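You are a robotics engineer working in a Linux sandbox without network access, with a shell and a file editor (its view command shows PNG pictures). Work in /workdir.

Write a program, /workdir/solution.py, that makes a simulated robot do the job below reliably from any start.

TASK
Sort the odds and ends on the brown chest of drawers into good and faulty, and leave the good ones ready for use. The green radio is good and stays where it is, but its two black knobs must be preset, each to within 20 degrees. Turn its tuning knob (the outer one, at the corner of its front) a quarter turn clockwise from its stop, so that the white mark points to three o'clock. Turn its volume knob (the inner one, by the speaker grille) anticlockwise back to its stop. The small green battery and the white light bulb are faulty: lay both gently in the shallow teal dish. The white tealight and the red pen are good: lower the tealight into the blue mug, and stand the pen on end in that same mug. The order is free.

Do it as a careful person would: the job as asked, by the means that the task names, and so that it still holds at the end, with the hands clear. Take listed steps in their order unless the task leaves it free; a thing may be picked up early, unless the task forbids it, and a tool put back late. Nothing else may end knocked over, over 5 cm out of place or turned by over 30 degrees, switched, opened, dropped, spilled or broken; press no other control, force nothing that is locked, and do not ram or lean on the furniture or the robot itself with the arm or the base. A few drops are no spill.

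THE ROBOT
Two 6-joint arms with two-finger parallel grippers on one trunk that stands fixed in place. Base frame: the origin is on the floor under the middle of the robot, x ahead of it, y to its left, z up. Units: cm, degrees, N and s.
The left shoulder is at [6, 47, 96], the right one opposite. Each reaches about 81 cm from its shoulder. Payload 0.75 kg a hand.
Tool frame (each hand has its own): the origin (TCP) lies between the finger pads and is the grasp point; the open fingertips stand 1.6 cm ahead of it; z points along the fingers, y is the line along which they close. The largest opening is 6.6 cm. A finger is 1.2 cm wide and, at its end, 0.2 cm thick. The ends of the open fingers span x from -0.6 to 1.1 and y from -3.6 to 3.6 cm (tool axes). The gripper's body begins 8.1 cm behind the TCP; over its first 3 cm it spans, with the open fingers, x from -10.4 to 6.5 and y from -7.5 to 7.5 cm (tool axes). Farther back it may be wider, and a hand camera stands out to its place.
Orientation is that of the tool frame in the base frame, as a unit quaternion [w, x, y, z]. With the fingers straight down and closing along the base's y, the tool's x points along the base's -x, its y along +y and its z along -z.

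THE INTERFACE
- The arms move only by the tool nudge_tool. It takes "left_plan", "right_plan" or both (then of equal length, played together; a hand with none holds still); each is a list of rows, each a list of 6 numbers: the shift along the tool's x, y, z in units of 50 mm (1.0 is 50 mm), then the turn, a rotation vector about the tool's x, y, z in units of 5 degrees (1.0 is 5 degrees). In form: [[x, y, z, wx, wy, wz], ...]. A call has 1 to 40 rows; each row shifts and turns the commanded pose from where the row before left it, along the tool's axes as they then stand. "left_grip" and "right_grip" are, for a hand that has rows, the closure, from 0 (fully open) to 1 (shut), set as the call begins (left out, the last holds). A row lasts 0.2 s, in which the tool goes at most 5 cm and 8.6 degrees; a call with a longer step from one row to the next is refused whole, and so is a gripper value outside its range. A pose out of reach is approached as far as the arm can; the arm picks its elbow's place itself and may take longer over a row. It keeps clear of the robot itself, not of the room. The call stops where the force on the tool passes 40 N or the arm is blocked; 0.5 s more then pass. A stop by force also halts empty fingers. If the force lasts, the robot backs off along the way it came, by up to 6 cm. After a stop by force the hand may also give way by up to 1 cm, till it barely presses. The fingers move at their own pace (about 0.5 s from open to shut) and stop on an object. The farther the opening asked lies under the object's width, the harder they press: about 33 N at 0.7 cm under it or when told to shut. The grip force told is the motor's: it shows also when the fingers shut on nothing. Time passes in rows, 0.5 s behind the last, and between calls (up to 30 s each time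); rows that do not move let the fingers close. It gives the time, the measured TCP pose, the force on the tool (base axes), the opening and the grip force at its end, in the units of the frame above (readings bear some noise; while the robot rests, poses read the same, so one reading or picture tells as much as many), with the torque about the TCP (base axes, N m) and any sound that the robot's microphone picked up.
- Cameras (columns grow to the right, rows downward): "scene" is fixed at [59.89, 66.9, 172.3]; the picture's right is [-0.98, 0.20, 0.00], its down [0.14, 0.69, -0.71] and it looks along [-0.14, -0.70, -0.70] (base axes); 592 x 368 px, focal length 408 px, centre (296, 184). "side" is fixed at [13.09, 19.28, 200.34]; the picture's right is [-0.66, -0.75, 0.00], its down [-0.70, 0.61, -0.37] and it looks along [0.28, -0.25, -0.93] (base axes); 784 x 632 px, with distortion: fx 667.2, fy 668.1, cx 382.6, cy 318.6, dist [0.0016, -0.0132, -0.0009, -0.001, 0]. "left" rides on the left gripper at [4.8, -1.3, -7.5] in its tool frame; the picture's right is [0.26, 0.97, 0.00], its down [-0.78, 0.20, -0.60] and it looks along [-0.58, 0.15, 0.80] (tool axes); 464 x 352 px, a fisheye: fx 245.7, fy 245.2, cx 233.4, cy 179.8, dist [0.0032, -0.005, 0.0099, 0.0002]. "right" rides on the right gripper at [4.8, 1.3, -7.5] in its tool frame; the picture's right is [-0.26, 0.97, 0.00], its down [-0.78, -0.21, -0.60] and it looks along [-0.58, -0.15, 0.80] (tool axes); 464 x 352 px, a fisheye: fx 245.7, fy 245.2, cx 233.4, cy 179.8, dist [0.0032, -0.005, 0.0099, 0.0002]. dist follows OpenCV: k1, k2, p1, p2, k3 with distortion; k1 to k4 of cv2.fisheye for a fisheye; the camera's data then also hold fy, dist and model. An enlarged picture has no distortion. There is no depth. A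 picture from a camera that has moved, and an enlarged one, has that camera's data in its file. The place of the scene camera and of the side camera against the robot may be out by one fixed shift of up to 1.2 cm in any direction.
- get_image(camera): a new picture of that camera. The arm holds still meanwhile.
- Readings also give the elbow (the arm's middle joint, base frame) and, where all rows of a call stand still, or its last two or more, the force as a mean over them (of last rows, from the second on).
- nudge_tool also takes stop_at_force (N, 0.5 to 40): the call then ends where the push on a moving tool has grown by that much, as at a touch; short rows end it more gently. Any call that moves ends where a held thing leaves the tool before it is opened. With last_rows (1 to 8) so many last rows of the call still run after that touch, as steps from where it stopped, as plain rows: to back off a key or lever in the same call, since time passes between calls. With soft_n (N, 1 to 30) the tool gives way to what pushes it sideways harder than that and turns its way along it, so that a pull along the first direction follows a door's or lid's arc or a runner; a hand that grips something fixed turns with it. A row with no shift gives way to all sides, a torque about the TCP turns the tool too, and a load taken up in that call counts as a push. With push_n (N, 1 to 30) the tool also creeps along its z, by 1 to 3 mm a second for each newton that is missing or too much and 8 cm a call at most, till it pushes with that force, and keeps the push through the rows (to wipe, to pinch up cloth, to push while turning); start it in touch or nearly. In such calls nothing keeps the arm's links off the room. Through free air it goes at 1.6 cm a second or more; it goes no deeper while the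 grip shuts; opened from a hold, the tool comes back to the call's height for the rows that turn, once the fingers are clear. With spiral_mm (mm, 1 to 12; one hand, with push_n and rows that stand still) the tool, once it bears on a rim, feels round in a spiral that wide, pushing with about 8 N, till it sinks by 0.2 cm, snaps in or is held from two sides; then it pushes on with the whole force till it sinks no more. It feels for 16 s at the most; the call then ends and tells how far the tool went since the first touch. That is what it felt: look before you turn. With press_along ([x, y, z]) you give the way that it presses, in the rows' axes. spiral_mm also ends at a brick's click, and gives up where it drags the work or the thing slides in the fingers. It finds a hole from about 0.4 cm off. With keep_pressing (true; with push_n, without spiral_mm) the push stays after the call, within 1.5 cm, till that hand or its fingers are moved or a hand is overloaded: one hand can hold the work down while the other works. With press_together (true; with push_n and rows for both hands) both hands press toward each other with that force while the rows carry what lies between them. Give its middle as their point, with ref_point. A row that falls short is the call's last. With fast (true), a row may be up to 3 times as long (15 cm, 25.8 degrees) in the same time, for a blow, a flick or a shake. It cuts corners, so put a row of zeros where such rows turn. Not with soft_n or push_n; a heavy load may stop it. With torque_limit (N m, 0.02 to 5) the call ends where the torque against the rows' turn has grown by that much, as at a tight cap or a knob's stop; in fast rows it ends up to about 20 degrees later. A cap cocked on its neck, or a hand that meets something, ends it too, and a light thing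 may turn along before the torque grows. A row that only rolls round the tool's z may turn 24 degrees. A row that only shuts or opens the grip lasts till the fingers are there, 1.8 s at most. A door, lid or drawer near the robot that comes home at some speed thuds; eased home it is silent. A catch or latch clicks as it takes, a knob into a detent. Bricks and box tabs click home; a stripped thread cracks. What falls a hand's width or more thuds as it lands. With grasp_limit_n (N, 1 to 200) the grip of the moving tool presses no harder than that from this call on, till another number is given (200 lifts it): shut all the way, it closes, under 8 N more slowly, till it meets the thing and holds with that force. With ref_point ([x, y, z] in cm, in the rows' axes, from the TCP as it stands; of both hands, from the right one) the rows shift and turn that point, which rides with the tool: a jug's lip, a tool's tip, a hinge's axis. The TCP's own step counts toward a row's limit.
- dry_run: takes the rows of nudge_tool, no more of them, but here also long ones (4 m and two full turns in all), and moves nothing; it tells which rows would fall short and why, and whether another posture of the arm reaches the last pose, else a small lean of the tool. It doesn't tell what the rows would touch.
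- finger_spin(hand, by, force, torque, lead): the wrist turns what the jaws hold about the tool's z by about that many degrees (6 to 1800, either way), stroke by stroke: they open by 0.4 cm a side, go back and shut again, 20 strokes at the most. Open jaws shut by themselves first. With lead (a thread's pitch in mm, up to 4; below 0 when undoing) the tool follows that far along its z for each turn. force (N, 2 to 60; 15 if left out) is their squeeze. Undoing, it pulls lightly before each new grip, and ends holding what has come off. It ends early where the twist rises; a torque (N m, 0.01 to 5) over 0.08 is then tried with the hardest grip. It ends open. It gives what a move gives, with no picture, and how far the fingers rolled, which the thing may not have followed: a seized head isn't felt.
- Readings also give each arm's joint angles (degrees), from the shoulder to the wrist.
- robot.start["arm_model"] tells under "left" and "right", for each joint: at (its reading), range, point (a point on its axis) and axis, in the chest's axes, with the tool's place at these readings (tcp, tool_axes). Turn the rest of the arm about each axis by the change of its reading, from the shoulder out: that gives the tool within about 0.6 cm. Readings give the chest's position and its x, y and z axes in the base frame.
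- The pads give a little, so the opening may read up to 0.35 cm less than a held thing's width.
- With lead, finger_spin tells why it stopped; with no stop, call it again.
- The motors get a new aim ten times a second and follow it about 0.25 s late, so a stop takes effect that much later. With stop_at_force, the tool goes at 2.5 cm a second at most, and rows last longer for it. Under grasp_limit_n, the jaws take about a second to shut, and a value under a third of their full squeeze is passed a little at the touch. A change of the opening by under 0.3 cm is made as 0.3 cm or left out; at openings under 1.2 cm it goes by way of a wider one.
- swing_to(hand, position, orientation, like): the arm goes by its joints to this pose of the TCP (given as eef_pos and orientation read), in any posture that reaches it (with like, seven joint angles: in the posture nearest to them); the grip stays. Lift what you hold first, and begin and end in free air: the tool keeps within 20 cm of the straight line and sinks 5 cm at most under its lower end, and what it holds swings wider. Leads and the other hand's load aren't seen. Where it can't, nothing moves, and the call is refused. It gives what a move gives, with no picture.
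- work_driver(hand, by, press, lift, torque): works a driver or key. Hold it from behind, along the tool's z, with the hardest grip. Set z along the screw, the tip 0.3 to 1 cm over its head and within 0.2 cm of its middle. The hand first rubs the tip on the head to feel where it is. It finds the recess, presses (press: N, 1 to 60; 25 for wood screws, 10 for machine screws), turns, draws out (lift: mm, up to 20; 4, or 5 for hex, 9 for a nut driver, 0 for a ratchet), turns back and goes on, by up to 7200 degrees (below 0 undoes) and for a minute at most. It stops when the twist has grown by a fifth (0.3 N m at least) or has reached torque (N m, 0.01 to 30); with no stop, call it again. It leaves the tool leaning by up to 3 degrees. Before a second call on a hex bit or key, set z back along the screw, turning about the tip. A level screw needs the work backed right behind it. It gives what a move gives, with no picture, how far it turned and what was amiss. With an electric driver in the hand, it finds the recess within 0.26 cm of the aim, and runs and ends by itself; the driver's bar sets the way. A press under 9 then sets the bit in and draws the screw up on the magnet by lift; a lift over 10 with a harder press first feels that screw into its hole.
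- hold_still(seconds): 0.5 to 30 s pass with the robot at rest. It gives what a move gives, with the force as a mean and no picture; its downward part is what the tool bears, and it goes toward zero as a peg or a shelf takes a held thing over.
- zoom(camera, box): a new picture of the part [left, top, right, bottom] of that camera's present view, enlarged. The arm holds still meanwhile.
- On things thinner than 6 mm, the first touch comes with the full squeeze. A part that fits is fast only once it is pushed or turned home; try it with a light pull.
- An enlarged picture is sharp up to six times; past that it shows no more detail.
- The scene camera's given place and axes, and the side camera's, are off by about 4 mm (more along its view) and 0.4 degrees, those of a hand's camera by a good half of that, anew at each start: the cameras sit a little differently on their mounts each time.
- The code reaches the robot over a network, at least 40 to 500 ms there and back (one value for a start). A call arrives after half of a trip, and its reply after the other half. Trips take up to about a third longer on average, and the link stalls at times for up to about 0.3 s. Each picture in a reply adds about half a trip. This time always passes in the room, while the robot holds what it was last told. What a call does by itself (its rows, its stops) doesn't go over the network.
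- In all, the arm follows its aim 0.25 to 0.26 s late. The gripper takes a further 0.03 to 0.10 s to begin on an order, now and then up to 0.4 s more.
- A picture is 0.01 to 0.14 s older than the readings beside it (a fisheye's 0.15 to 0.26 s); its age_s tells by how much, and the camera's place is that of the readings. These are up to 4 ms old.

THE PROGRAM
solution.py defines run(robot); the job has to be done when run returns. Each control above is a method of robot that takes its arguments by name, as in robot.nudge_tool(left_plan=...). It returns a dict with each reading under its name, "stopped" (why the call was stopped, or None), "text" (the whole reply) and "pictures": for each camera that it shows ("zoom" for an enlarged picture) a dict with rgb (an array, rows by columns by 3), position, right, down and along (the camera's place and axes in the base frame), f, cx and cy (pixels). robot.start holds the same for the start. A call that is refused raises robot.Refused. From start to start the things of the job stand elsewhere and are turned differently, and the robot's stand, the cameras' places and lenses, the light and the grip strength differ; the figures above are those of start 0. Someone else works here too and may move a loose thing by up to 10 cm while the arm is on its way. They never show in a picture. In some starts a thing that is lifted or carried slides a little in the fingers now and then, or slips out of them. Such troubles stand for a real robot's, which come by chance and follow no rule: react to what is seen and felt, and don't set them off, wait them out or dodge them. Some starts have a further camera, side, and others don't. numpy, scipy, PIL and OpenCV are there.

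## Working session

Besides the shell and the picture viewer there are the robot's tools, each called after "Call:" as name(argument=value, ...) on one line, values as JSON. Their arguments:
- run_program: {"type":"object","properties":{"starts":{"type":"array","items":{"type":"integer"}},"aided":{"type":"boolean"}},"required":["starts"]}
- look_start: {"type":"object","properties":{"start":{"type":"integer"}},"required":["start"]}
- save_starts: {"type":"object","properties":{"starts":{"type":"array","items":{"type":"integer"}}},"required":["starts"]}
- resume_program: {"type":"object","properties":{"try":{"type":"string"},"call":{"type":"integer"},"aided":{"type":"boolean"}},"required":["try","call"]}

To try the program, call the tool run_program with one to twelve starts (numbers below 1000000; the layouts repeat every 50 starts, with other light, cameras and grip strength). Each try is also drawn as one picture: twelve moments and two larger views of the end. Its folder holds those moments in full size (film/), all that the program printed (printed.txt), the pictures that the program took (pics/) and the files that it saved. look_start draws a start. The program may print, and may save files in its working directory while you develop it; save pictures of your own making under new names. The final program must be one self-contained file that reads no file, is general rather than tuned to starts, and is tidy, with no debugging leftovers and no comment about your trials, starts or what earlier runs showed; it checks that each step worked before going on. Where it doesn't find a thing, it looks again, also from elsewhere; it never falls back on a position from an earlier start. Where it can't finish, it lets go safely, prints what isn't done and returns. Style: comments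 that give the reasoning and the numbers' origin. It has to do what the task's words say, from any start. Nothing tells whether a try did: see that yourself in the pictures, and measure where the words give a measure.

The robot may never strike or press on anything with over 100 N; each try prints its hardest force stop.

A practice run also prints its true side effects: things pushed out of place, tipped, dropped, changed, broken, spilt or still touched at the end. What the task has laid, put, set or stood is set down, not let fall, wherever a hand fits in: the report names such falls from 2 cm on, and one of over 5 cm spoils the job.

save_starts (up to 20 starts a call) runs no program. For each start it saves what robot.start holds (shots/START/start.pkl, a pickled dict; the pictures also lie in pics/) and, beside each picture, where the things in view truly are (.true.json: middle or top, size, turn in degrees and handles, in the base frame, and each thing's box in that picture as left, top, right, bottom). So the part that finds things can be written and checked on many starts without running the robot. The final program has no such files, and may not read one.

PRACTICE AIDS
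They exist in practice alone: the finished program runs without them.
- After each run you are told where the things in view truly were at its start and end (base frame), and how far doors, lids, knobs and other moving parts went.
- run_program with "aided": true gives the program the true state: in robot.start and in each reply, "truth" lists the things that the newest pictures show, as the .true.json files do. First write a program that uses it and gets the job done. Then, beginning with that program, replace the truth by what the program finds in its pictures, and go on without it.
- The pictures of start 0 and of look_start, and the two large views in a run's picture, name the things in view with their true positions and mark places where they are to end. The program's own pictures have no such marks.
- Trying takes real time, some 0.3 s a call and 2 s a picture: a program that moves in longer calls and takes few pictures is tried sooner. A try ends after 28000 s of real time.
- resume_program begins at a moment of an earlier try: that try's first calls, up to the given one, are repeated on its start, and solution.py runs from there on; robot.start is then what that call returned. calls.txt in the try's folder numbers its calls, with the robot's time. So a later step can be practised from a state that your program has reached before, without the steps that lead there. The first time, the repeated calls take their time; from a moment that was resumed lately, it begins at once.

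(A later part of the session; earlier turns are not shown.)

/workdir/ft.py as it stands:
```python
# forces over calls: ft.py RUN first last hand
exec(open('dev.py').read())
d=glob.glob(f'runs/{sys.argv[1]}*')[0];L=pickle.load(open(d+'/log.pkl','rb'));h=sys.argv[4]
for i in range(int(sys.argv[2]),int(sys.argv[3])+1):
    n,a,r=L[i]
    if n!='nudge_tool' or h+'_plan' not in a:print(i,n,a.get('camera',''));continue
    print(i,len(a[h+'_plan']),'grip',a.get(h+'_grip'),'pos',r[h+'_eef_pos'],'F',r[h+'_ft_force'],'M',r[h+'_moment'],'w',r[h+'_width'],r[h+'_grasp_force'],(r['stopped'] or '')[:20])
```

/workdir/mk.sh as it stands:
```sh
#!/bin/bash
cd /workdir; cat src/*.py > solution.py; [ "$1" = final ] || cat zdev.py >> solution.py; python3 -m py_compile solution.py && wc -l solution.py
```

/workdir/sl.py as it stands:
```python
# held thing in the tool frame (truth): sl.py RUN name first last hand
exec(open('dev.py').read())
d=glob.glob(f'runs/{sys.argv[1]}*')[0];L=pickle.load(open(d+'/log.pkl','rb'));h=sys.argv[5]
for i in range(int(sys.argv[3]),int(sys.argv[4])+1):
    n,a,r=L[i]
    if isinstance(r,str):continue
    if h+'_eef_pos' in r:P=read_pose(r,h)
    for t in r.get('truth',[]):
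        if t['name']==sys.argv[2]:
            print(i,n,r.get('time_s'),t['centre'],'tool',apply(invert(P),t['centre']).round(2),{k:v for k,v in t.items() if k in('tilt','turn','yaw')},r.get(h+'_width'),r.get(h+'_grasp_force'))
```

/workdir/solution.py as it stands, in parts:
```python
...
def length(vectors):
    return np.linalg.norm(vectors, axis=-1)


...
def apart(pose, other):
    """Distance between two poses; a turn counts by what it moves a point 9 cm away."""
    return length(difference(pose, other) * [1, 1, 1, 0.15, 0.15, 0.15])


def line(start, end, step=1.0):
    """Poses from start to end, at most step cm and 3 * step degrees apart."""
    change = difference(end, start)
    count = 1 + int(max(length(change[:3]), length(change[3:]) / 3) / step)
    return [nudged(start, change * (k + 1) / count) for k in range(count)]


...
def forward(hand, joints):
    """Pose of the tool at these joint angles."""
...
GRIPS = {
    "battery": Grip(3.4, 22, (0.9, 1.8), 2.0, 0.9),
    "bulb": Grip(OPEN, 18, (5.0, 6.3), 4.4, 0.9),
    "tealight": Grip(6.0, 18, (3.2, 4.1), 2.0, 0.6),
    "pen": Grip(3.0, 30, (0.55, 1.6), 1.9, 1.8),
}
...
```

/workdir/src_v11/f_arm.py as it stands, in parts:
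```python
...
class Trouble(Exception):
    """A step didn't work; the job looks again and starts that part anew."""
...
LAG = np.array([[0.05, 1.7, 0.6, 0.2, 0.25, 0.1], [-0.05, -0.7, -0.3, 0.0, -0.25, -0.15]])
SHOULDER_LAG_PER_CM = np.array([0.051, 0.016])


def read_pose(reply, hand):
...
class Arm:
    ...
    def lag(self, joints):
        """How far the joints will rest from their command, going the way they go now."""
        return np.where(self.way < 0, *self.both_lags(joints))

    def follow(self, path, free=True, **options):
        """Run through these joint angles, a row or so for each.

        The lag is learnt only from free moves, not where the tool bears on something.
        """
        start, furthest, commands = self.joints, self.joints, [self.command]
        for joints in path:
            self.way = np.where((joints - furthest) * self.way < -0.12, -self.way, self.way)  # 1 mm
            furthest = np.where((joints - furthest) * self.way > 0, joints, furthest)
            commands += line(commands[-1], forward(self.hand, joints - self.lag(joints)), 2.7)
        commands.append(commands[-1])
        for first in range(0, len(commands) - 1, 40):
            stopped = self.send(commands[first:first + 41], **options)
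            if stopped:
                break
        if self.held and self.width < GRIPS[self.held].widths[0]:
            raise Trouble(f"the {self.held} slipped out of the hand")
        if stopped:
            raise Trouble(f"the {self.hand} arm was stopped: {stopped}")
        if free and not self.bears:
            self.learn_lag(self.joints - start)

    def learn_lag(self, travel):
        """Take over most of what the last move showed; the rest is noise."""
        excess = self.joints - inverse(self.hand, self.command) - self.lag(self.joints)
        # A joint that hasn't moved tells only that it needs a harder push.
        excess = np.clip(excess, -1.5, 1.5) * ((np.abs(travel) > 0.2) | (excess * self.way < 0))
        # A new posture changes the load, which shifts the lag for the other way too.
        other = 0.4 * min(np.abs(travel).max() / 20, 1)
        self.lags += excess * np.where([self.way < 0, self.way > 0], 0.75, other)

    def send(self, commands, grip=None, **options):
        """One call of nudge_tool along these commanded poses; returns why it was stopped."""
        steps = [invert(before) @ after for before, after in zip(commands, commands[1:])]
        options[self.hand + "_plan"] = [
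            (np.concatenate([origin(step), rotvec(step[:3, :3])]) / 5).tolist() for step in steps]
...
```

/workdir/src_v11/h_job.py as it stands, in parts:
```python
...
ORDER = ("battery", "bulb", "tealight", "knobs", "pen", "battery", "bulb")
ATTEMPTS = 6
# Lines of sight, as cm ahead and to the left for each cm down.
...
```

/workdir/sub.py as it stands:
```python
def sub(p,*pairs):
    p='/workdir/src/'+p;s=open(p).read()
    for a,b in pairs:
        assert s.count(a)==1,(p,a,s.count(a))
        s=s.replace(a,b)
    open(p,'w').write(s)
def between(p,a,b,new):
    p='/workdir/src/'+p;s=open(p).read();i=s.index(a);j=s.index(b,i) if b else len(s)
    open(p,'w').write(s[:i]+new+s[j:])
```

```bash
cd /workdir && python3 - <<'E'
from sub import *
between('f_arm.py','    def follow(self, path','    def learn_lag',
'''    def follow(self, path, free=True, **options):
        """Run through these joint angles and check that the arm and its load got there.

        The lag is learnt only from free moves, not where the tool bears on something.
        """
        start = self.joints
        for _ in range(5):
            before, stopped = self.pose, self.play(path, **options)
            if self.held and self.width < GRIPS[self.held].widths[0]:
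                raise Trouble(f"the {self.held} slipped out of the hand")
            # At full stretch the joints' friction alone can read as 40 N.
            # Unlike an obstacle it lets the arm get on, so the move is taken up again.
            if not (stopped and self.joints[2] < STRETCHED and apart(self.pose, before) > 0.15):
                break
            path = path[length(np.subtract(path, self.joints)).argmin():]
        if stopped:
            raise Trouble(f"the {self.hand} arm was stopped: {stopped}")
        if free and not self.bears:
            self.learn_lag(self.joints - start)

    def play(self, path, **options):
        """Command these joint angles, a row or so for each; returns why that was stopped."""
        furthest, commands = self.joints, [self.command]
        for joints in path:
            self.way = np.where((joints - furthest) * self.way < -0.12, -self.way, self.way)  # 1 mm
            furthest = np.where((joints - furthest) * self.way > 0, joints, furthest)
            commands += line(commands[-1], forward(self.hand, joints - self.lag(joints)), 2.7)
        commands.append(commands[-1])
        for first in range(0, len(commands) - 1, 40):
            stopped = self.send(commands[first:first + 41], **options)
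            if stopped:
                return stopped
        return None

''')
sub('f_arm.py',("""SHOULDER_LAG_PER_CM = np.array([0.051, 0.016])
""","""SHOULDER_LAG_PER_CM = np.array([0.051, 0.016])
STRETCHED = 55      # under this elbow angle, friction reads as 30 N and more at the tool
"""),
("""            if not (stopped and self.joints[2] < STRETCHED and apart(self.pose, before) > 0.15):
""","""            by_force = stopped and "force" in stopped
            if not (by_force and self.joints[2] < STRETCHED and apart(self.pose, before) > 0.15):
"""))
sub('h_job.py',("ATTEMPTS = 6","ATTEMPTS = 8"))
E
cat > zres.py <<'E'

_run2 = run
def run(robot):
    st = dict(robot.hold_still(seconds=.5))
    st["pictures"] = {c: robot.get_image(camera=c)["pictures"][c] for c in ("scene", "side", "left", "right")}
    class R:
        start = st; Refused = robot.Refused
        def __getattr__(s, n): return getattr(robot, n)
    _run2(R())
E
./mk.sh; cat zres.py >> solution.py; echo 'ORDER=("tealight","pen")' >> solution.py
```

```text
1835 solution.py
```

Call:
resume_program(try="022_start27", call=84, aided=true)

```text
start 27: the program ran to its end; ended at 374 s after 90 calls; force stops 2, the hardest at 40 N; side effects: none; picture: runs/024_start27/film.png
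truly, at the start (base frame, cm): radio tuning knob middle [58.1, -7.9, 91.6], turned to 0.0 degrees (shut 0.0, open 270.0); radio volume knob middle [58.1, -3.2, 91.6], turned to 90.0 degrees (shut 0.0, open 270.0); aa battery middle [46.2, -2.9, 86.7], turned -5.0 degrees; teal dish middle [63.2, -34.5, 87.6], turned 157.0 degrees; light bulb middle [37.3, -20.0, 88.9], turned -68.0 degrees; tealight middle [36.3, -6.9, 86.8], turned 146.0 degrees; mug middle [57.4, 30.5, 90.7], turned 141.0 degrees; pen middle [46.6, 7.6, 86.5], turned 20.0 degrees; mug top [58.8, 29.4, 86.7], turned 141.0 degrees; coaster middle [41.0, 31.0, 86.3], turned 0.0 degrees; radio middle [63.2, 2.0, 95.6], turned -90.0 degrees
truly, at the end (base frame, cm): radio tuning knob middle [58.1, -7.9, 91.6], turned to 0.0 degrees (shut 0.0, open 270.0); radio volume knob middle [58.1, -3.2, 91.6], turned to 90.0 degrees (shut 0.0, open 270.0); aa battery middle [64.1, -31.6, 87.3], turned -30.0 degrees; teal dish middle [63.2, -34.6, 87.6], turned 157.0 degrees; light bulb middle [63.4, -35.3, 89.5], turned 179.0 degrees; tealight middle [59.9, 28.6, 87.5], turned 171.0 degrees; mug middle [57.4, 30.5, 90.7], turned 141.0 degrees; pen middle [56.8, 31.0, 93.6], turned -28.0 degrees; mug top [58.8, 29.4, 86.7], turned 141.0 degrees; coaster middle [41.0, 31.0, 86.3], turned 0.0 degrees; teaspoon middle [45.0, -58.0, 80.7], turned 10.0 degrees
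truly, parts that move: radio tuning knob turns from 0 (shut) to 270 (open) degrees: 0 at the start, 0 to 0 on the way, 0 at the end; radio volume knob turns from 0 (shut) to 270 (open) degrees: 90 at the start, 90 to 90 on the way, 90 at the end; top chest drawer slides from 0 (shut) to 333 (open) mm: 0 at the start, 0 to 0 on the way, 0 at the end; second chest drawer slides from 0 (shut) to 333 (open) mm: 0 at the start, 0 to 0 on the way, 0 at the end; dial turns from 0 (shut) to 355 (open) degrees: 0 at the start, 0 to 0 on the way, 0 at the end
All done.
 86 calls, cpu 17
```

```bash
cd /workdir && python3 ft.py 024_start27 17 42 left | cut -c1-130; python3 mv.py 024_start27 | cut -c1-150
```

```text
17 get_image right
18 nudge_tool 
19 40 grip 0.09090909090909083 pos [42.09, -7.48, 92.66] F [-14.6, 21.8, -0.7] M [0.27, 0.28, 0.06] w 5.98 0.1 
20 3 grip 0.09090909090909083 pos [41.46, -8.64, 92.07] F [-13.5, 22.2, -0.6] M [0.2, 0.23, 0.01] w 5.98 0.0 
21 get_image left
22 7 grip None pos [42.33, -12.06, 88.64] F [-17.2, 29.2, -1.7] M [-0.3, -0.24, 0.01] w 5.98 0.2 
23 3 grip None pos [42.15, -12.25, 88.94] F [-6.7, 12.2, -6.9] M [-0.33, -0.17, 0.0] w 5.98 0.0 
24 get_image left
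25 5 grip None pos [42.69, -13.12, 87.77] F [-18.4, 32.1, -1.1] M [-0.31, -0.14, -0.01] w 5.98 0.0 
26 3 grip None pos [42.91, -13.5, 87.46] F [-18.5, 31.9, -0.7] M [-0.27, -0.2, 0.02] w 5.98 0.0 
27 3 grip 1.0 pos [42.8, -13.55, 87.38] F [-7.9, 15.1, 1.5] M [0.03, 0.11, 0.01] w 3.67 15.9 
28 3 grip 1.0 pos [42.8, -13.56, 87.38] F [-8.7, 13.8, 1.2] M [-0.02, 0.11, -0.01] w 3.67 16.1 
29 8 grip None pos [42.77, -13.49, 88.85] F [-2.1, 2.7, -8.2] M [-0.27, -0.28, 0.01] w 3.67 16.1 
30 get_image left
31 40 grip None pos [42.49, -12.62, 89.11] F [-14.5, 25.5, -0.2] M [0.31, 0.27, 0.0] w 3.67 15.9 stopped in row 4 (le
32 40 grip None pos [42.36, -12.5, 89.83] F [-13.1, 20.8, -0.7] M [0.3, 0.22, -0.04] w 3.67 16.4 stopped in row 5 (le
33 39 grip None pos [55.63, 24.82, 98.67] F [-4.7, 0.8, 2.7] M [-0.05, 0.07, -0.04] w 3.67 16.4 
34 get_image left
35 9 grip None pos [59.06, 28.3, 98.28] F [-9.6, 0.9, 0.4] M [0.06, -0.3, 0.06] w 3.67 16.3 
36 2 grip None pos [59.09, 28.27, 98.28] F [-5.7, 3.4, 0.3] M [-0.05, 0.06, -0.06] w 3.67 16.1 
37 get_image left
38 3 grip None pos [59.31, 28.32, 97.49] F [3.8, 0.5, 6.7] M [-0.03, 0.36, -0.15] w 3.67 16.2 
39 2 grip None pos [59.17, 28.33, 97.2] F [1.2, -1.6, 4.1] M [0.04, -0.16, 0.05] w 3.67 16.1 
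40 get_image left
41 5 grip None pos [59.18, 28.05, 96.01] F [3.2, 0.1, 6.5] M [0.11, 0.34, -0.16] w 3.67 16.3 
42 2 grip None pos [59.13, 28.19, 95.8] F [2.9, 0.8, 6.3] M [-0.05, 0.31, -0.08] w 3.67 16.7 
runs/024_start27
  31 [] stopped in row 4 (left hand): the force on the tool passed its limit at 40 N (the readings are from after the stop); the commanded pose is now
  32 [] stopped in row 5 (left hand): the force on the tool passed its limit at 40 N (the readings are from after the stop); the commanded pose is now
  45-46 tealight [59.8 28.7 94.6]+[ 0.1 -0.1 -7.1] tilt 0 hand [59. 28. 95.]
  80-81 pen [57.6 30.9 93.7]+[-0.8  0.  -0.1] tilt 101 hand [56. 31. 97.]
```

```bash
cd /workdir && ./mk.sh && cp -r src src_v12
```

```text
1835 solution.py
```

Call:
run_program(starts=[70,71,72,73,74,75,76,77,78,79,461,462], aided=true)

```text
start 70: the program ran to its end; ended at 471 s after 205 calls; force stops 0; side effects: none; picture: runs/025_start70/film.png
truly, at the start (base frame, cm): radio tuning knob middle [53.1, -2.9, 91.6], turned to 0.0 degrees (shut 0.0, open 270.0); radio volume knob middle [53.1, 1.8, 91.6], turned to 90.0 degrees (shut 0.0, open 270.0); aa battery middle [41.3, -3.6, 86.7], turned -83.0 degrees; teal dish middle [60.6, -24.8, 87.6], turned -47.0 degrees; light bulb middle [39.3, -25.3, 88.9], turned -94.0 degrees; tealight middle [30.6, 9.3, 86.8], turned 179.0 degrees; mug middle [58.5, 30.6, 90.7], turned 62.0 degrees; pen middle [42.5, 21.1, 86.5], turned -127.0 degrees; mug top [57.7, 29.0, 86.7], turned 62.0 degrees; coaster middle [36.0, 36.0, 86.3], turned 0.0 degrees; radio middle [58.2, 7.0, 95.6], turned -90.0 degrees
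truly, at the end (base frame, cm): radio tuning knob middle [53.1, -2.8, 91.6], turned to 89.8 degrees (shut 0.0, open 270.0); radio volume knob middle [53.1, 1.8, 91.6], turned to 0.3 degrees (shut 0.0, open 270.0); aa battery middle [58.8, -22.4, 87.3], turned -135.0 degrees; teal dish middle [60.6, -24.8, 87.6], turned -47.0 degrees; light bulb middle [61.5, -24.8, 89.5], turned -106.0 degrees; tealight middle [57.9, 28.3, 87.5], turned -87.0 degrees; mug middle [58.6, 30.6, 90.7], turned 62.0 degrees; pen middle [58.3, 28.4, 92.6], turned -21.0 degrees; mug top [57.7, 29.0, 86.7], turned 62.0 degrees; coaster middle [36.0, 36.0, 86.3], turned 0.0 degrees; teaspoon middle [40.0, -53.0, 80.7], turned 10.0 degrees; dial middle [62.0, -52.0, 84.8], turned to 0.0 degrees (shut 0.0, open 355.0)
truly, parts that move: radio tuning knob turns from 0 (shut) to 270 (open) degrees: 0 at the start, 0 to 89.8 on the way, 89.8 at the end; radio volume knob turns from 0 (shut) to 270 (open) degrees: 90 at the start, 0.3 to 91.2 on the way, 0.3 at the end; dial turns from 0 (shut) to 355 (open) degrees: 0 at the start, 0 to 0 on the way, 0 at the end; top chest drawer slides from 0 (shut) to 333 (open) mm: 0 at the start, 0 to 0 on the way, 0 at the end; second chest drawer slides from 0 (shut) to 333 (open) mm: 0 at the start, 0 to 0 on the way, 0 at the end
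All done.
 206 calls, cpu 33

start 71: the program ran to its end; ended at 478 s after 200 calls; force stops 0; side effects: none; picture: runs/025_start71/film.png
truly, at the start (base frame, cm): radio tuning knob middle [53.1, -7.9, 91.6], turned to 0.0 degrees (shut 0.0, open 270.0); radio volume knob middle [53.1, -3.2, 91.6], turned to 90.0 degrees (shut 0.0, open 270.0); aa battery middle [47.6, -15.2, 86.7], turned -118.0 degrees; teal dish middle [58.8, -28.6, 87.6], turned 23.0 degrees; light bulb middle [34.8, -26.3, 88.9], turned 57.0 degrees; tealight middle [31.3, 4.9, 86.8], turned -4.0 degrees; mug middle [56.9, 23.6, 90.7], turned 173.0 degrees; pen middle [32.2, 16.4, 86.5], turned -69.0 degrees; mug top [58.7, 23.4, 86.7], turned 173.0 degrees; coaster middle [36.0, 31.0, 86.3], turned 0.0 degrees; radio middle [58.2, 2.0, 95.6], turned -90.0 degrees
truly, at the end (base frame, cm): radio tuning knob middle [53.1, -7.9, 91.6], turned to 90.1 degrees (shut 0.0, open 270.0); radio volume knob middle [53.1, -3.2, 91.6], turned to 0.0 degrees (shut 0.0, open 270.0); aa battery middle [59.2, -32.1, 87.3], turned 180.0 degrees; teal dish middle [58.8, -28.6, 87.6], turned 23.0 degrees; light bulb middle [59.1, -27.9, 89.5], turned 149.0 degrees; tealight middle [58.3, 24.4, 87.5], turned 21.0 degrees; mug middle [56.9, 23.6, 90.7], turned 173.0 degrees; pen middle [60.8, 21.7, 93.7], turned 137.0 degrees; mug top [58.7, 23.4, 86.7], turned 173.0 degrees; coaster middle [36.0, 31.0, 86.3], turned 0.0 degrees; teaspoon middle [40.0, -58.0, 80.7], turned 10.0 degrees
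truly, parts that move: radio tuning knob turns from 0 (shut) to 270 (open) degrees: 0 at the start, 0 to 90.4 on the way, 90.1 at the end; radio volume knob turns from 0 (shut) to 270 (open) degrees: 90 at the start, -0 to 91.9 on the way, 0 at the end; top chest drawer slides from 0 (shut) to 333 (open) mm: 0 at the start, 0 to 0 on the way, 0 at the end; dial turns from 0 (shut) to 355 (open) degrees: 0 at the start, 0 to 0 on the way, 0 at the end; second chest drawer slides from 0 (shut) to 333 (open) mm: 0 at the start, 0 to 0 on the way, 0 at the end
All done.
 201 calls, cpu 27

start 72: the program ran to its end; ended at 424 s after 208 calls; force stops 0; side effects: none; picture: runs/025_start72/film.png
truly, at the start (base frame, cm): radio tuning knob middle [53.1, -7.9, 91.6], turned to 0.0 degrees (shut 0.0, open 270.0); radio volume knob middle [53.1, -3.2, 91.6], turned to 90.0 degrees (shut 0.0, open 270.0); aa battery middle [39.2, -20.1, 86.7], turned -7.0 degrees; teal dish middle [55.3, -31.7, 87.6], turned 3.0 degrees; light bulb middle [38.8, -27.6, 88.9], turned 0.0 degrees; tealight middle [47.3, 5.0, 86.8], turned -32.0 degrees; mug middle [48.4, 29.2, 90.7], turned -69.0 degrees; pen middle [34.3, 12.2, 86.5], turned 142.0 degrees; mug top [47.8, 30.9, 86.7], turned -69.0 degrees; coaster middle [36.0, 31.0, 86.3], turned 0.0 degrees; radio middle [58.2, 2.0, 95.6], turned -90.0 degrees; top chest drawer middle [42.9, -2.0, 73.2], slid to 0.0 (shut 0.0, open 33.3)
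truly, at the end (base frame, cm): radio tuning knob middle [53.1, -7.9, 91.6], turned to 89.8 degrees (shut 0.0, open 270.0); radio volume knob middle [53.1, -3.2, 91.6], turned to 0.0 degrees (shut 0.0, open 270.0); aa battery middle [55.5, -35.3, 87.3], turned 11.0 degrees; teal dish middle [55.3, -31.7, 87.6], turned 3.0 degrees; light bulb middle [54.6, -31.1, 89.5], turned 44.0 degrees; tealight middle [47.3, 31.4, 87.5], turned 73.0 degrees; mug middle [48.4, 29.2, 90.7], turned -69.0 degrees; pen middle [49.8, 28.9, 93.7], turned -52.0 degrees; mug top [47.8, 30.9, 86.7], turned -69.0 degrees; coaster middle [36.0, 31.0, 86.3], turned 0.0 degrees; teaspoon middle [40.0, -58.0, 80.7], turned 10.0 degrees
truly, parts that move: radio tuning knob turns from 0 (shut) to 270 (open) degrees: 0 at the start, 0 to 90.1 on the way, 89.8 at the end; radio volume knob turns from 0 (shut) to 270 (open) degrees: 90 at the start, 0 to 90.2 on the way, 0 at the end; top chest drawer slides from 0 (shut) to 333 (open) mm: 0 at the start, 0 to 0 on the way, 0 at the end; dial turns from 0 (shut) to 355 (open) degrees: 0 at the start, 0 to 0 on the way, 0 at the end; second chest drawer slides from 0 (shut) to 333 (open) mm: 0 at the start, 0 to 0 on the way, 0 at the end
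All done.
 209 calls, cpu 25

start 73: the program ran to its end; ended at 468 s after 214 calls; force stops 0; side effects: none; picture: runs/025_start73/film.png
truly, at the start (base frame, cm): radio tuning knob middle [53.1, -7.9, 91.6], turned to 0.0 degrees (shut 0.0, open 270.0); radio volume knob middle [53.1, -3.2, 91.6], turned to 90.0 degrees (shut 0.0, open 270.0); aa battery middle [33.3, -5.3, 86.7], turned 62.0 degrees; teal dish middle [54.3, -32.3, 87.6], turned 124.0 degrees; light bulb middle [34.3, -23.2, 88.9], turned -150.0 degrees; tealight middle [43.8, 3.6, 86.8], turned 15.0 degrees; mug middle [51.2, 25.3, 90.7], turned 116.0 degrees; pen middle [39.9, 12.5, 86.5], turned -166.0 degrees; mug top [52.0, 23.7, 86.7], turned 116.0 degrees; coaster middle [36.0, 31.0, 86.3], turned 0.0 degrees; radio middle [58.2, 2.0, 95.6], turned -90.0 degrees
truly, at the end (base frame, cm): radio tuning knob middle [53.0, -7.9, 91.6], turned to 89.8 degrees (shut 0.0, open 270.0); radio volume knob middle [53.0, -3.2, 91.6], turned to 0.0 degrees (shut 0.0, open 270.0); aa battery middle [53.9, -34.5, 87.3], turned 0.0 degrees; teal dish middle [54.3, -32.3, 87.6], turned 124.0 degrees; light bulb middle [55.1, -31.0, 89.5], turned 149.0 degrees; tealight middle [52.6, 23.0, 87.5], turned 31.0 degrees; mug middle [51.2, 25.3, 90.7], turned 116.0 degrees; pen middle [50.3, 25.5, 93.7], turned 125.0 degrees; mug top [52.0, 23.7, 86.7], turned 116.0 degrees; coaster middle [36.0, 31.0, 86.3], turned 0.0 degrees; teaspoon middle [40.0, -58.0, 80.7], turned 10.0 degrees
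truly, parts that move: radio tuning knob turns from 0 (shut) to 270 (open) degrees: 0 at the start, 0 to 90.6 on the way, 89.8 at the end; radio volume knob turns from 0 (shut) to 270 (open) degrees: 90 at the start, 0 to 90.5 on the way, 0 at the end; top chest drawer slides from 0 (shut) to 333 (open) mm: 0 at the start, 0 to 0 on the way, 0 at the end; dial turns from 0 (shut) to 355 (open) degrees: 0 at the start, 0 to 0 on the way, 0 at the end; second chest drawer slides from 0 (shut) to 333 (open) mm: 0 at the start, 0 to 0 on the way, 0 at the end
Trouble: the pen isn't where it was.
All done.
 215 calls, cpu 45

start 74: the program ran to its end; ended at 471 s after 207 calls; force stops 0; side effects: none; picture: runs/025_start74/film.png
truly, at the start (base frame, cm): radio tuning knob middle [53.1, -7.9, 91.6], turned to 0.0 degrees (shut 0.0, open 270.0); radio volume knob middle [53.1, -3.2, 91.6], turned to 90.0 degrees (shut 0.0, open 270.0); aa battery middle [33.9, -7.0, 86.7], turned 169.0 degrees; teal dish middle [54.7, -31.6, 87.6], turned 153.0 degrees; light bulb middle [37.0, -21.7, 88.9], turned -49.0 degrees; tealight middle [41.7, 7.3, 86.8], turned -70.0 degrees; mug middle [50.9, 24.3, 90.7], turned 63.0 degrees; pen middle [35.6, 20.6, 86.5], turned 32.0 degrees; mug top [50.1, 22.7, 86.7], turned 63.0 degrees; coaster middle [36.0, 31.0, 86.3], turned 0.0 degrees; radio middle [58.2, 2.0, 95.6], turned -90.0 degrees; radio cord middle [66.9, -13.0, 90.1]; radio plug middle [67.0, -13.0, 88.1], turned 0.0 degrees; top chest drawer middle [42.9, -2.0, 73.2], slid to 0.0 (shut 0.0, open 33.3)
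truly, at the end (base frame, cm): radio tuning knob middle [53.0, -7.7, 91.6], turned to 90.1 degrees (shut 0.0, open 270.0); radio volume knob middle [53.0, -3.1, 91.6], turned to 0.0 degrees (shut 0.0, open 270.0); aa battery middle [56.5, -29.1, 87.3], turned 150.0 degrees; teal dish middle [54.7, -31.6, 87.6], turned 153.0 degrees; light bulb middle [54.7, -32.5, 89.5], turned 178.0 degrees; tealight middle [50.0, 22.7, 87.5], turned -53.0 degrees; mug middle [50.9, 24.3, 90.7], turned 63.0 degrees; pen middle [52.4, 20.9, 93.7], turned 162.0 degrees; mug top [50.1, 22.7, 86.7], turned 63.0 degrees; coaster middle [36.0, 31.0, 86.3], turned 0.0 degrees; teaspoon middle [40.0, -58.0, 80.7], turned 10.0 degrees
truly, parts that move: radio tuning knob turns from 0 (shut) to 270 (open) degrees: 0 at the start, 0 to 90.5 on the way, 90.1 at the end; radio volume knob turns from 0 (shut) to 270 (open) degrees: 90 at the start, -0 to 90.4 on the way, 0 at the end; top chest drawer slides from 0 (shut) to 333 (open) mm: 0 at the start, 0 to 0 on the way, 0 at the end; dial turns from 0 (shut) to 355 (open) degrees: 0 at the start, 0 to 0 on the way, 0 at the end; second chest drawer slides from 0 (shut) to 333 (open) mm: 0 at the start, 0 to 0 on the way, 0 at the end
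All done.
 208 calls, cpu 34

start 75: the program ran to its end; ended at 565 s after 250 calls; force stops 0; side effects: none; picture: runs/025_start75/film.png
truly, at the start (base frame, cm): radio tuning knob middle [53.1, -7.9, 91.6], turned to 0.0 degrees (shut 0.0, open 270.0); radio volume knob middle [53.1, -3.2, 91.6], turned to 90.0 degrees (shut 0.0, open 270.0); aa battery middle [34.5, -10.0, 86.7], turned 175.0 degrees; teal dish middle [57.4, -34.7, 87.6], turned 98.0 degrees; light bulb middle [33.3, -18.9, 88.9], turned 35.0 degrees; tealight middle [34.8, -3.2, 86.8], turned 114.0 degrees; mug middle [60.2, 25.6, 90.7], turned 1.0 degrees; pen middle [42.2, 7.7, 86.5], turned 128.0 degrees; mug top [58.4, 25.6, 86.7], turned 1.0 degrees; coaster middle [36.0, 31.0, 86.3], turned 0.0 degrees; radio middle [58.2, 2.0, 95.6], turned -90.0 degrees; top chest drawer middle [42.9, -2.0, 73.2], slid to 0.0 (shut 0.0, open 33.3)
truly, at the end (base frame, cm): radio tuning knob middle [53.1, -7.7, 91.6], turned to 89.9 degrees (shut 0.0, open 270.0); radio volume knob middle [53.1, -3.0, 91.6], turned to 0.1 degrees (shut 0.0, open 270.0); aa battery middle [55.6, -32.6, 87.3], turned -135.0 degrees; teal dish middle [57.4, -34.7, 87.6], turned 98.0 degrees; light bulb middle [57.5, -35.4, 89.5], turned 14.0 degrees; tealight middle [59.3, 25.6, 87.5], turned 24.0 degrees; mug middle [60.2, 25.6, 90.7], turned 1.0 degrees; pen middle [55.6, 25.3, 93.7], turned -166.0 degrees; mug top [58.4, 25.6, 86.7], turned 1.0 degrees; coaster middle [36.0, 31.0, 86.3], turned 0.0 degrees; teaspoon middle [40.0, -58.0, 80.7], turned 10.0 degrees
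truly, parts that move: radio tuning knob turns from 0 (shut) to 270 (open) degrees: 0 at the start, 0 to 89.9 on the way, 89.9 at the end; radio volume knob turns from 0 (shut) to 270 (open) degrees: 90 at the start, 0.1 to 91.1 on the way, 0.1 at the end; top chest drawer slides from 0 (shut) to 333 (open) mm: 0 at the start, 0 to 0 on the way, 0 at the end; dial turns from 0 (shut) to 355 (open) degrees: 0 at the start, 0 to 0 on the way, 0 at the end; second chest drawer slides from 0 (shut) to 333 (open) mm: 0 at the start, 0 to 0 on the way, 0 at the end
Trouble: the mug or the tealight has moved.
Trouble: the mug or the tealight has moved.
All done.
 251 calls, cpu 35

start 76: the program ran to its end; ended at 456 s after 194 calls; force stops 0; side effects: none; picture: runs/025_start76/film.png
truly, at the start (base frame, cm): radio tuning knob middle [53.1, -2.9, 91.6], turned to 0.0 degrees (shut 0.0, open 270.0); radio volume knob middle [53.1, 1.8, 91.6], turned to 90.0 degrees (shut 0.0, open 270.0); aa battery middle [30.7, -8.1, 86.7], turned 123.0 degrees; teal dish middle [55.8, -18.4, 87.6], turned -7.0 degrees; light bulb middle [31.6, -25.7, 88.9], turned -18.0 degrees; tealight middle [38.4, 4.5, 86.8], turned 11.0 degrees; mug middle [48.8, 26.0, 90.7], turned 0.0 degrees; pen middle [44.8, 10.9, 86.5], turned 18.0 degrees; mug top [47.0, 26.0, 86.7], turned 0.0 degrees; coaster middle [36.0, 36.0, 86.3], turned 0.0 degrees; radio middle [58.2, 7.0, 95.6], turned -90.0 degrees
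truly, at the end (base frame, cm): radio tuning knob middle [53.5, -2.9, 91.6], turned to 90.0 degrees (shut 0.0, open 270.0); radio volume knob middle [53.4, 1.8, 91.6], turned to 0.0 degrees (shut 0.0, open 270.0); aa battery middle [52.9, -20.6, 87.3], turned -45.0 degrees; teal dish middle [55.8, -18.4, 87.6], turned -7.0 degrees; light bulb middle [55.7, -17.3, 89.5], turned -18.0 degrees; tealight middle [46.8, 26.8, 87.5], turned 26.0 degrees; mug middle [48.8, 26.0, 90.7], turned 0.0 degrees; pen middle [47.1, 23.1, 93.8], turned 82.0 degrees; mug top [47.0, 26.0, 86.7], turned 0.0 degrees; coaster middle [36.0, 36.0, 86.3], turned 0.0 degrees; teaspoon middle [40.0, -53.0, 80.7], turned 10.0 degrees
truly, parts that move: radio tuning knob turns from 0 (shut) to 270 (open) degrees: 0 at the start, 0 to 94.2 on the way, 90 at the end; radio volume knob turns from 0 (shut) to 270 (open) degrees: 90 at the start, 0 to 91.7 on the way, 0 at the end; top chest drawer slides from 0 (shut) to 333 (open) mm: 0 at the start, 0 to 0 on the way, 0 at the end; dial turns from 0 (shut) to 355 (open) degrees: 0 at the start, 0 to 0 on the way, 0 at the end
All done.
 195 calls, cpu 27

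start 77: the program ran to its end; ended at 459 s after 204 calls; force stops 0; side effects: none; picture: runs/025_start77/film.png
truly, at the start (base frame, cm): radio tuning knob middle [58.1, -7.9, 91.6], turned to 0.0 degrees (shut 0.0, open 270.0); radio volume knob middle [58.1, -3.2, 91.6], turned to 90.0 degrees (shut 0.0, open 270.0); aa battery middle [46.2, -2.9, 86.7], turned -5.0 degrees; teal dish middle [63.2, -34.5, 87.6], turned 157.0 degrees; light bulb middle [37.3, -20.0, 88.9], turned -68.0 degrees; tealight middle [36.3, -6.9, 86.8], turned 146.0 degrees; mug middle [57.4, 30.5, 90.7], turned 141.0 degrees; pen middle [46.6, 7.6, 86.5], turned 20.0 degrees; mug top [58.8, 29.4, 86.7], turned 141.0 degrees; coaster middle [41.0, 31.0, 86.3], turned 0.0 degrees; radio middle [63.2, 2.0, 95.6], turned -90.0 degrees
truly, at the end (base frame, cm): radio tuning knob middle [58.0, -7.9, 91.6], turned to 89.8 degrees (shut 0.0, open 270.0); radio volume knob middle [58.0, -3.2, 91.6], turned to 0.0 degrees (shut 0.0, open 270.0); aa battery middle [64.3, -31.6, 87.3], turned -30.0 degrees; teal dish middle [63.2, -34.5, 87.6], turned 157.0 degrees; light bulb middle [63.4, -35.2, 89.5], turned 179.0 degrees; tealight middle [59.1, 28.9, 87.5], turned 147.0 degrees; mug middle [57.5, 30.6, 90.7], turned 140.0 degrees; pen middle [56.7, 31.3, 93.7], turned -31.0 degrees; mug top [58.9, 29.5, 86.7], turned 140.0 degrees; coaster middle [41.0, 31.0, 86.3], turned 0.0 degrees; teaspoon middle [45.0, -58.0, 80.7], turned 10.0 degrees
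truly, parts that move: radio tuning knob turns from 0 (shut) to 270 (open) degrees: 0 at the start, 0 to 90.6 on the way, 89.8 at the end; radio volume knob turns from 0 (shut) to 270 (open) degrees: 90 at the start, -0 to 90 on the way, 0 at the end; top chest drawer slides from 0 (shut) to 333 (open) mm: 0 at the start, 0 to 0 on the way, 0 at the end; second chest drawer slides from 0 (shut) to 333 (open) mm: 0 at the start, 0 to 0 on the way, 0 at the end; dial turns from 0 (shut) to 355 (open) degrees: 0 at the start, 0 to 0 on the way, 0 at the end
All done.
 205 calls, cpu 28

start 78: the program ran to its end; ended at 543 s after 214 calls; force stops 0; side effects: none; picture: runs/025_start78/film.png
truly, at the start (base frame, cm): radio tuning knob middle [53.1, -7.9, 91.6], turned to 0.0 degrees (shut 0.0, open 270.0); radio volume knob middle [53.1, -3.2, 91.6], turned to 90.0 degrees (shut 0.0, open 270.0); aa battery middle [43.4, -3.2, 86.7], turned 7.0 degrees; teal dish middle [49.4, -29.2, 87.6], turned 139.0 degrees; light bulb middle [31.4, -24.2, 88.9], turned -78.0 degrees; tealight middle [35.6, -10.4, 86.8], turned 165.0 degrees; mug middle [49.1, 25.0, 90.7], turned -136.0 degrees; pen middle [35.6, 18.3, 86.5], turned -58.0 degrees; mug top [50.4, 26.2, 86.7], turned -136.0 degrees; radio middle [58.2, 2.0, 95.6], turned -90.0 degrees; coaster middle [36.0, 31.0, 86.3], turned 0.0 degrees; teaspoon middle [40.0, -58.0, 80.7], turned 10.0 degrees; top chest drawer middle [42.9, -2.0, 73.2], slid to 0.0 (shut 0.0, open 33.3)
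truly, at the end (base frame, cm): radio tuning knob middle [53.1, -7.8, 91.6], turned to 90.1 degrees (shut 0.0, open 270.0); radio volume knob middle [53.1, -3.2, 91.6], turned to 0.3 degrees (shut 0.0, open 270.0); aa battery middle [47.9, -32.3, 87.3], turned -15.0 degrees; teal dish middle [49.4, -29.2, 87.6], turned 139.0 degrees; light bulb middle [50.0, -28.5, 89.5], turned 135.0 degrees; tealight middle [50.8, 25.4, 87.5], turned -178.0 degrees; mug middle [49.1, 24.9, 90.7], turned -136.0 degrees; pen middle [50.0, 28.8, 93.6], turned -81.0 degrees; mug top [50.4, 26.2, 86.7], turned -136.0 degrees; coaster middle [36.0, 31.0, 86.3], turned 0.0 degrees; teaspoon middle [40.0, -58.0, 80.7], turned 10.0 degrees
truly, parts that move: radio tuning knob turns from 0 (shut) to 270 (open) degrees: 0 at the start, 0 to 90.6 on the way, 90.1 at the end; radio volume knob turns from 0 (shut) to 270 (open) degrees: 90 at the start, 0.3 to 91.7 on the way, 0.3 at the end; top chest drawer slides from 0 (shut) to 333 (open) mm: 0 at the start, 0 to 0 on the way, 0 at the end; dial turns from 0 (shut) to 355 (open) degrees: 0 at the start, 0 to 0 on the way, 0 at the end; second chest drawer slides from 0 (shut) to 333 (open) mm: 0 at the start, 0 to 0 on the way, 0 at the end
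Trouble: the pen slipped out of the hand.
All done.
 215 calls, cpu 34

start 79: the program ran to its end; ended at 462 s after 205 calls; force stops 0; side effects: none; picture: runs/025_start79/film.png
truly, at the start (base frame, cm): radio tuning knob middle [53.1, -2.9, 91.6], turned to 0.0 degrees (shut 0.0, open 270.0); radio volume knob middle [53.1, 1.8, 91.6], turned to 90.0 degrees (shut 0.0, open 270.0); aa battery middle [41.8, -13.5, 86.7], turned 150.0 degrees; teal dish middle [54.9, -21.4, 87.6], turned -18.0 degrees; light bulb middle [32.1, -23.4, 88.9], turned -96.0 degrees; tealight middle [40.8, 1.7, 86.8], turned 25.0 degrees; mug middle [61.3, 33.3, 90.7], turned 49.0 degrees; pen middle [34.0, 12.6, 86.5], turned -117.0 degrees; mug top [60.1, 31.9, 86.7], turned 49.0 degrees; coaster middle [36.0, 36.0, 86.3], turned 0.0 degrees; radio middle [58.2, 7.0, 95.6], turned -90.0 degrees
truly, at the end (base frame, cm): radio tuning knob middle [53.3, -2.7, 91.6], turned to 90.1 degrees (shut 0.0, open 270.0); radio volume knob middle [53.2, 2.0, 91.6], turned to 0.2 degrees (shut 0.0, open 270.0); aa battery middle [53.0, -19.1, 87.3], turned -136.0 degrees; teal dish middle [54.9, -21.4, 87.6], turned -18.0 degrees; light bulb middle [55.9, -21.6, 89.5], turned -107.0 degrees; tealight middle [60.0, 31.1, 87.5], turned -17.0 degrees; mug middle [61.0, 32.4, 90.7], turned 31.0 degrees; pen middle [57.5, 33.2, 93.7], turned -30.0 degrees; mug top [59.4, 31.5, 86.7], turned 31.0 degrees; coaster middle [36.0, 36.0, 86.3], turned 0.0 degrees; teaspoon middle [40.0, -53.0, 80.7], turned 10.0 degrees; dial middle [62.0, -52.0, 84.8], turned to 0.0 degrees (shut 0.0, open 355.0)
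truly, parts that move: radio tuning knob turns from 0 (shut) to 270 (open) degrees: 0 at the start, 0 to 91.1 on the way, 90.1 at the end; radio volume knob turns from 0 (shut) to 270 (open) degrees: 90 at the start, 0.2 to 92.2 on the way, 0.2 at the end; dial turns from 0 (shut) to 355 (open) degrees: 0 at the start, 0 to 0 on the way, 0 at the end; top chest drawer slides from 0 (shut) to 333 (open) mm: 0 at the start, 0 to 0 on the way, 0 at the end
All done.
 206 calls, cpu 29

start 461: the program ran to its end; ended at 428 s after 198 calls; force stops 0; side effects: none; picture: runs/025_start461/film.png
truly, at the start (base frame, cm): radio tuning knob middle [53.1, -12.9, 91.6], turned to 0.0 degrees (shut 0.0, open 270.0); radio volume knob middle [53.1, -8.2, 91.6], turned to 90.0 degrees (shut 0.0, open 270.0); aa battery middle [47.2, -16.1, 86.7], turned 59.0 degrees; teal dish middle [55.2, -38.8, 87.6], turned 70.0 degrees; light bulb middle [36.4, -18.7, 88.9], turned -158.0 degrees; tealight middle [41.2, -7.6, 86.8], turned 34.0 degrees; mug middle [55.6, 17.8, 90.7], turned -100.0 degrees; pen middle [43.1, 3.7, 86.5], turned -60.0 degrees; mug top [55.9, 19.6, 86.7], turned -100.0 degrees; coaster middle [36.0, 26.0, 86.3], turned 0.0 degrees; radio middle [58.2, -3.0, 95.6], turned -90.0 degrees; top chest drawer middle [42.9, -7.0, 73.2], slid to 0.0 (shut 0.0, open 33.3)
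truly, at the end (base frame, cm): radio tuning knob middle [52.9, -12.9, 91.6], turned to 90.2 degrees (shut 0.0, open 270.0); radio volume knob middle [52.9, -8.2, 91.6], turned to 0.0 degrees (shut 0.0, open 270.0); aa battery middle [54.5, -41.6, 87.3], turned 0.0 degrees; teal dish middle [55.2, -38.8, 87.6], turned 70.0 degrees; light bulb middle [55.1, -38.0, 89.5], turned 178.0 degrees; tealight middle [56.2, 18.7, 87.5], turned 46.0 degrees; mug middle [55.6, 17.8, 90.7], turned -100.0 degrees; pen middle [54.2, 21.6, 93.7], turned -48.0 degrees; mug top [55.9, 19.6, 86.7], turned -100.0 degrees; coaster middle [36.0, 26.0, 86.3], turned 0.0 degrees; teaspoon middle [40.0, -63.0, 80.7], turned 10.0 degrees
truly, parts that move: radio tuning knob turns from 0 (shut) to 270 (open) degrees: 0 at the start, 0 to 90.6 on the way, 90.2 at the end; radio volume knob turns from 0 (shut) to 270 (open) degrees: 90 at the start, -0 to 90.1 on the way, 0 at the end; top chest drawer slides from 0 (shut) to 333 (open) mm: 0 at the start, 0 to 0 on the way, 0 at the end; dial turns from 0 (shut) to 355 (open) degrees: 0 at the start, 0 to 0 on the way, 0 at the end
All done.
 199 calls, cpu 27

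start 462: the program ran to its end; ended at 447 s after 205 calls; force stops 0; side effects: none; picture: runs/025_start462/film.png
truly, at the start (base frame, cm): radio tuning knob middle [53.1, -7.9, 91.6], turned to 0.0 degrees (shut 0.0, open 270.0); radio volume knob middle [53.1, -3.2, 91.6], turned to 90.0 degrees (shut 0.0, open 270.0); aa battery middle [37.2, -20.6, 86.7], turned -168.0 degrees; teal dish middle [61.3, -30.8, 87.6], turned 3.0 degrees; light bulb middle [35.9, -36.5, 88.9], turned 91.0 degrees; tealight middle [46.1, -4.1, 86.8], turned -176.0 degrees; mug middle [61.9, 26.3, 90.7], turned 30.0 degrees; pen middle [32.7, 14.2, 86.5], turned -101.0 degrees; mug top [60.3, 25.4, 86.7], turned 30.0 degrees; coaster middle [36.0, 31.0, 86.3], turned 0.0 degrees; radio middle [58.2, 2.0, 95.6], turned -90.0 degrees
truly, at the end (base frame, cm): radio tuning knob middle [53.0, -7.8, 91.6], turned to 89.8 degrees (shut 0.0, open 270.0); radio volume knob middle [53.0, -3.1, 91.6], turned to 0.2 degrees (shut 0.0, open 270.0); aa battery middle [58.6, -32.9, 87.3], turned 120.0 degrees; teal dish middle [61.3, -30.8, 87.6], turned 3.0 degrees; light bulb middle [62.3, -31.2, 89.5], turned 89.0 degrees; tealight middle [60.7, 24.5, 87.5], turned -170.0 degrees; mug middle [61.9, 26.3, 90.7], turned 30.0 degrees; pen middle [58.3, 27.4, 93.7], turned -54.0 degrees; mug top [60.3, 25.4, 86.7], turned 30.0 degrees; coaster middle [36.0, 31.0, 86.3], turned 0.0 degrees; teaspoon middle [40.0, -58.0, 80.7], turned 10.0 degrees
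truly, parts that move: radio tuning knob turns from 0 (shut) to 270 (open) degrees: 0 at the start, 0 to 90 on the way, 89.8 at the end; radio volume knob turns from 0 (shut) to 270 (open) degrees: 90 at the start, 0.2 to 91.2 on the way, 0.2 at the end; top chest drawer slides from 0 (shut) to 333 (open) mm: 0 at the start, 0 to 0 on the way, 0 at the end; dial turns from 0 (shut) to 355 (open) degrees: 0 at the start, 0 to 0 on the way, 0 at the end
All done.
 206 calls, cpu 27
```

```bash
cd /workdir && python3 mv.py 025_start79 025_start75 025_start78 | cut -c1-140; for r in 79 75 78; do grep -v '^# area' runs/025_start$r/debug.txt | grep -A40 "transfer \['tealight" | tr '\n' ' ' | sed "s/[][']//g"; echo; done
```

```text
runs/025_start79
  27-28 aa battery [ 41.8 -13.5  86.7]+[0.2 0.4 0. ] tilt 39 hand [ 42. -13.  88.]
  89-90 mug [61.3 33.3 90.7]+[-0.3 -0.9  0. ] tilt 0 hand [60. 32. 99.]
  98-99 tealight [59.8 31.3 93.1]+[ 0.   0.  -5.5] tilt 0 hand [60. 31. 95.]
runs/025_start75
  42-43 aa battery [ 55.3 -32.3  87.7]+[ 0.3 -0.3 -0.4] tilt 32 hand [ 55. -33.  89.]
  141-142 tealight [58.8 25.6 93.2]+[ 0.   0.  -5.7] tilt 0 hand [59. 26. 95.]
  235-236 pen [55.8 25.6 96.3]+[ 0.1  0.  -2. ] tilt 90 hand [ 56.  28. 100.]
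  237-238 tealight [58.8 25.6 87.5]+[0.5 0.  0. ] tilt 0 hand [56. 28. 99.]
  238-239 pen [56.  25.6 93.7]+[-0.4 -0.3  0. ] tilt 90 hand [56. 28. 99.]
runs/025_start78
  40-41 aa battery [ 48.1 -31.9  87.5]+[-0.2 -0.3 -0.2] tilt 8 hand [ 48. -32.  88.]
  89-90 tealight [50.8 25.5 93.4]+[ 0.  -0.1 -5.8] tilt 0 hand [51. 26. 95.]
  167 [] stopped in row 14 (left hand): the held thing left the tool; the commanded pose is now the measured one
  166-167 pen [34.7 18.4 88.5]+[-0.5 -0.5 -1.9] tilt 36 hand [35. 21. 94.]
  204-205 pen [50.3 28.5 93.7]+[-0.3  0.3 -0.1] tilt 102 hand [51. 31. 99.]
#73 transfer tealight #73 pick tealight #87 set_down left, mug #99 release left, mug #101 seen_in_mug tealight #103 preset_knobs  #105 stroke tuning, 52.0 #122 stroke tuning, 36.603922129626994 #137 stroke volume, -52.0 #151 stroke volume, -40.35190551195544 #164 transfer pen #164 pick pen #178 set_down left, mug #196 release left, mug #198 seen_in_mug pen #200 transfer battery #203 transfer bulb All done. 
#75 transfer tealight #75 pick tealight #88 set_down left, mug Trouble: the mug or the tealight has moved. #94 recover  #96 transfer tealight #96 set_down left, mug #107 release left, None #109 pick tealight #119 set_down left, mug Trouble: the mug or the tealight has moved. #127 recover  #129 transfer tealight #129 set_down left, mug #142 release left, mug #144 seen_in_mug tealight #146 preset_knobs  #148 stroke tuning, 52.0 #166 stroke tuning, 37.35654667906002 #179 stroke volume, -52.0 #193 stroke volume, -49.73716029347614 #206 transfer pen #206 pick pen #223 set_down left, mug #239 release left, mug #241 seen_in_mug pen #245 transfer battery #248 transfer bulb All done. 
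#67 transfer tealight #67 pick tealight #77 set_down left, mug #90 release left, mug #92 seen_in_mug tealight #94 preset_knobs  #96 stroke tuning, 52.0 #113 stroke tuning, 37.96152596640488 #126 stroke volume, -52.0 #139 stroke volume, -39.59096124287045 #152 transfer pen #152 pick pen #166 set_down left, mug Trouble: the pen slipped out of the hand. #168 recover  #170 transfer pen #170 seen_in_mug pen #178 pick pen #191 set_down left, mug #205 release left, mug #207 seen_in_mug pen #209 transfer battery #212 transfer bulb All done. 
```

```bash
cd /workdir && python3 ft.py 025_start79 85 99 left | cut -c1-120; python3 sl.py 025_start79 tealight 85 98 left | cut -c1-130; python3 rp.py 025_start79 85 102
```

```text
85 3 grip 1.0 pos [40.77, 1.86, 87.8] F [-8.5, 11.8, 0.1] M [-0.03, -0.06, 0.0] w 3.68 15.8 
86 7 grip None pos [40.76, 1.89, 90.16] F [2.3, -4.9, -6.4] M [-0.28, -0.32, 0.03] w 3.68 16.4 
87 get_image left
88 34 grip None pos [56.37, 28.49, 98.39] F [-4.9, 0.8, 1.1] M [0.21, 0.38, -0.02] w 3.68 15.4 
89 get_image left
90 16 grip None pos [60.01, 31.57, 98.9] F [-25.4, 4.6, -8.2] M [0.04, -0.38, 0.11] w 3.68 15.7 
91 2 grip None pos [60.28, 31.57, 99.15] F [-8.7, 1.8, -1.9] M [0.08, 0.04, 0.02] w 3.68 15.5 
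92 get_image left
93 4 grip None pos [60.05, 31.52, 97.6] F [30.0, -6.1, 4.6] M [0.02, 0.44, -0.12] w 3.68 15.9 
94 get_image left
95 6 grip None pos [59.87, 31.45, 96.22] F [28.1, -6.3, 4.1] M [0.01, 0.43, -0.03] w 3.68 15.7 
96 2 grip None pos [59.82, 31.49, 96.1] F [28.1, -5.7, 3.3] M [-0.01, 0.46, -0.07] w 3.68 15.5 
97 4 grip None pos [59.75, 31.4, 95.45] F [-15.2, 3.7, -2.3] M [-0.11, -0.08, -0.02] w 3.68 16.0 
98 3 grip None pos [59.79, 31.49, 95.08] F [-1.3, 0.3, 3.6] M [0.22, 0.18, 0.0] w 3.68 16.0 
99 3 grip 0.35151515151515145 pos [59.81, 31.44, 95.06] F [5.2, -1.8, 6.5] M [0.16, 0.43, -0.02] w 4.24 0.0 
85 nudge_tool 189.6 [40.8, 1.7, 86.9] tool [ 0.09 -0.12  0.9 ] {'yaw': 25.0, 'tilt': 0} 3.68 15.8
86 nudge_tool 191.7 [40.9, 1.8, 89.2] tool [-0.01 -0.04  0.97] {'yaw': 26.0, 'tilt': 1} 3.68 16.4
87 get_image None [40.9, 1.7, 89.2] tool [-0.01 -0.14  0.98] {'yaw': 26.0, 'tilt': 1} None None
88 nudge_tool 200.4 [56.4, 28.4, 96.9] tool [0.11 0.05 1.49] {'yaw': -17.0, 'tilt': 4} 3.68 15.4
89 get_image None [56.4, 28.4, 96.9] tool [0.11 0.05 1.49] {'yaw': -17.0, 'tilt': 4} None None
90 nudge_tool 204.8 [60.0, 31.4, 97.4] tool [ 0.15 -0.03  1.5 ] {'yaw': -17.0, 'tilt': 3} 3.68 15.7
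91 nudge_tool 205.9 [60.3, 31.4, 97.7] tool [ 0.12 -0.02  1.45] {'yaw': -17.0, 'tilt': 3} 3.68 15.5
92 get_image None [60.3, 31.4, 97.7] tool [ 0.12 -0.02  1.45] {'yaw': -17.0, 'tilt': 3} None None
93 nudge_tool 208.0 [60.1, 31.3, 96.1] tool [ 0.09 -0.04  1.51] {'yaw': -17.0, 'tilt': 3} 3.68 15.9
94 get_image None [60.1, 31.3, 96.1] tool [ 0.09 -0.04  1.51] {'yaw': -17.0, 'tilt': 3} None None
95 nudge_tool 210.3 [59.9, 31.3, 94.7] tool [ 0.15 -0.01  1.52] {'yaw': -17.0, 'tilt': 3} 3.68 15.7
96 nudge_tool 211.4 [59.9, 31.3, 94.6] tool [ 0.08 -0.02  1.51] {'yaw': -17.0, 'tilt': 3} 3.68 15.5
97 nudge_tool 212.9 [59.8, 31.2, 93.5] tool [ 0.15 -0.03  1.95] {'yaw': -17.0, 'tilt': 2} 3.68 16.0
98 nudge_tool 214.2 [59.8, 31.3, 93.1] tool [ 0.2  -0.02  1.98] {'yaw': -17.0, 'tilt': 2} 3.68 16.0
87 le  
89 le mug -0.3 0.5 
92 le mug 0.2 0.8 | radi -0.3 0.4 
94 le mug 0.2 0.7 
102 le coas -0.4 0.4 | mug 0.1 0.7 
```

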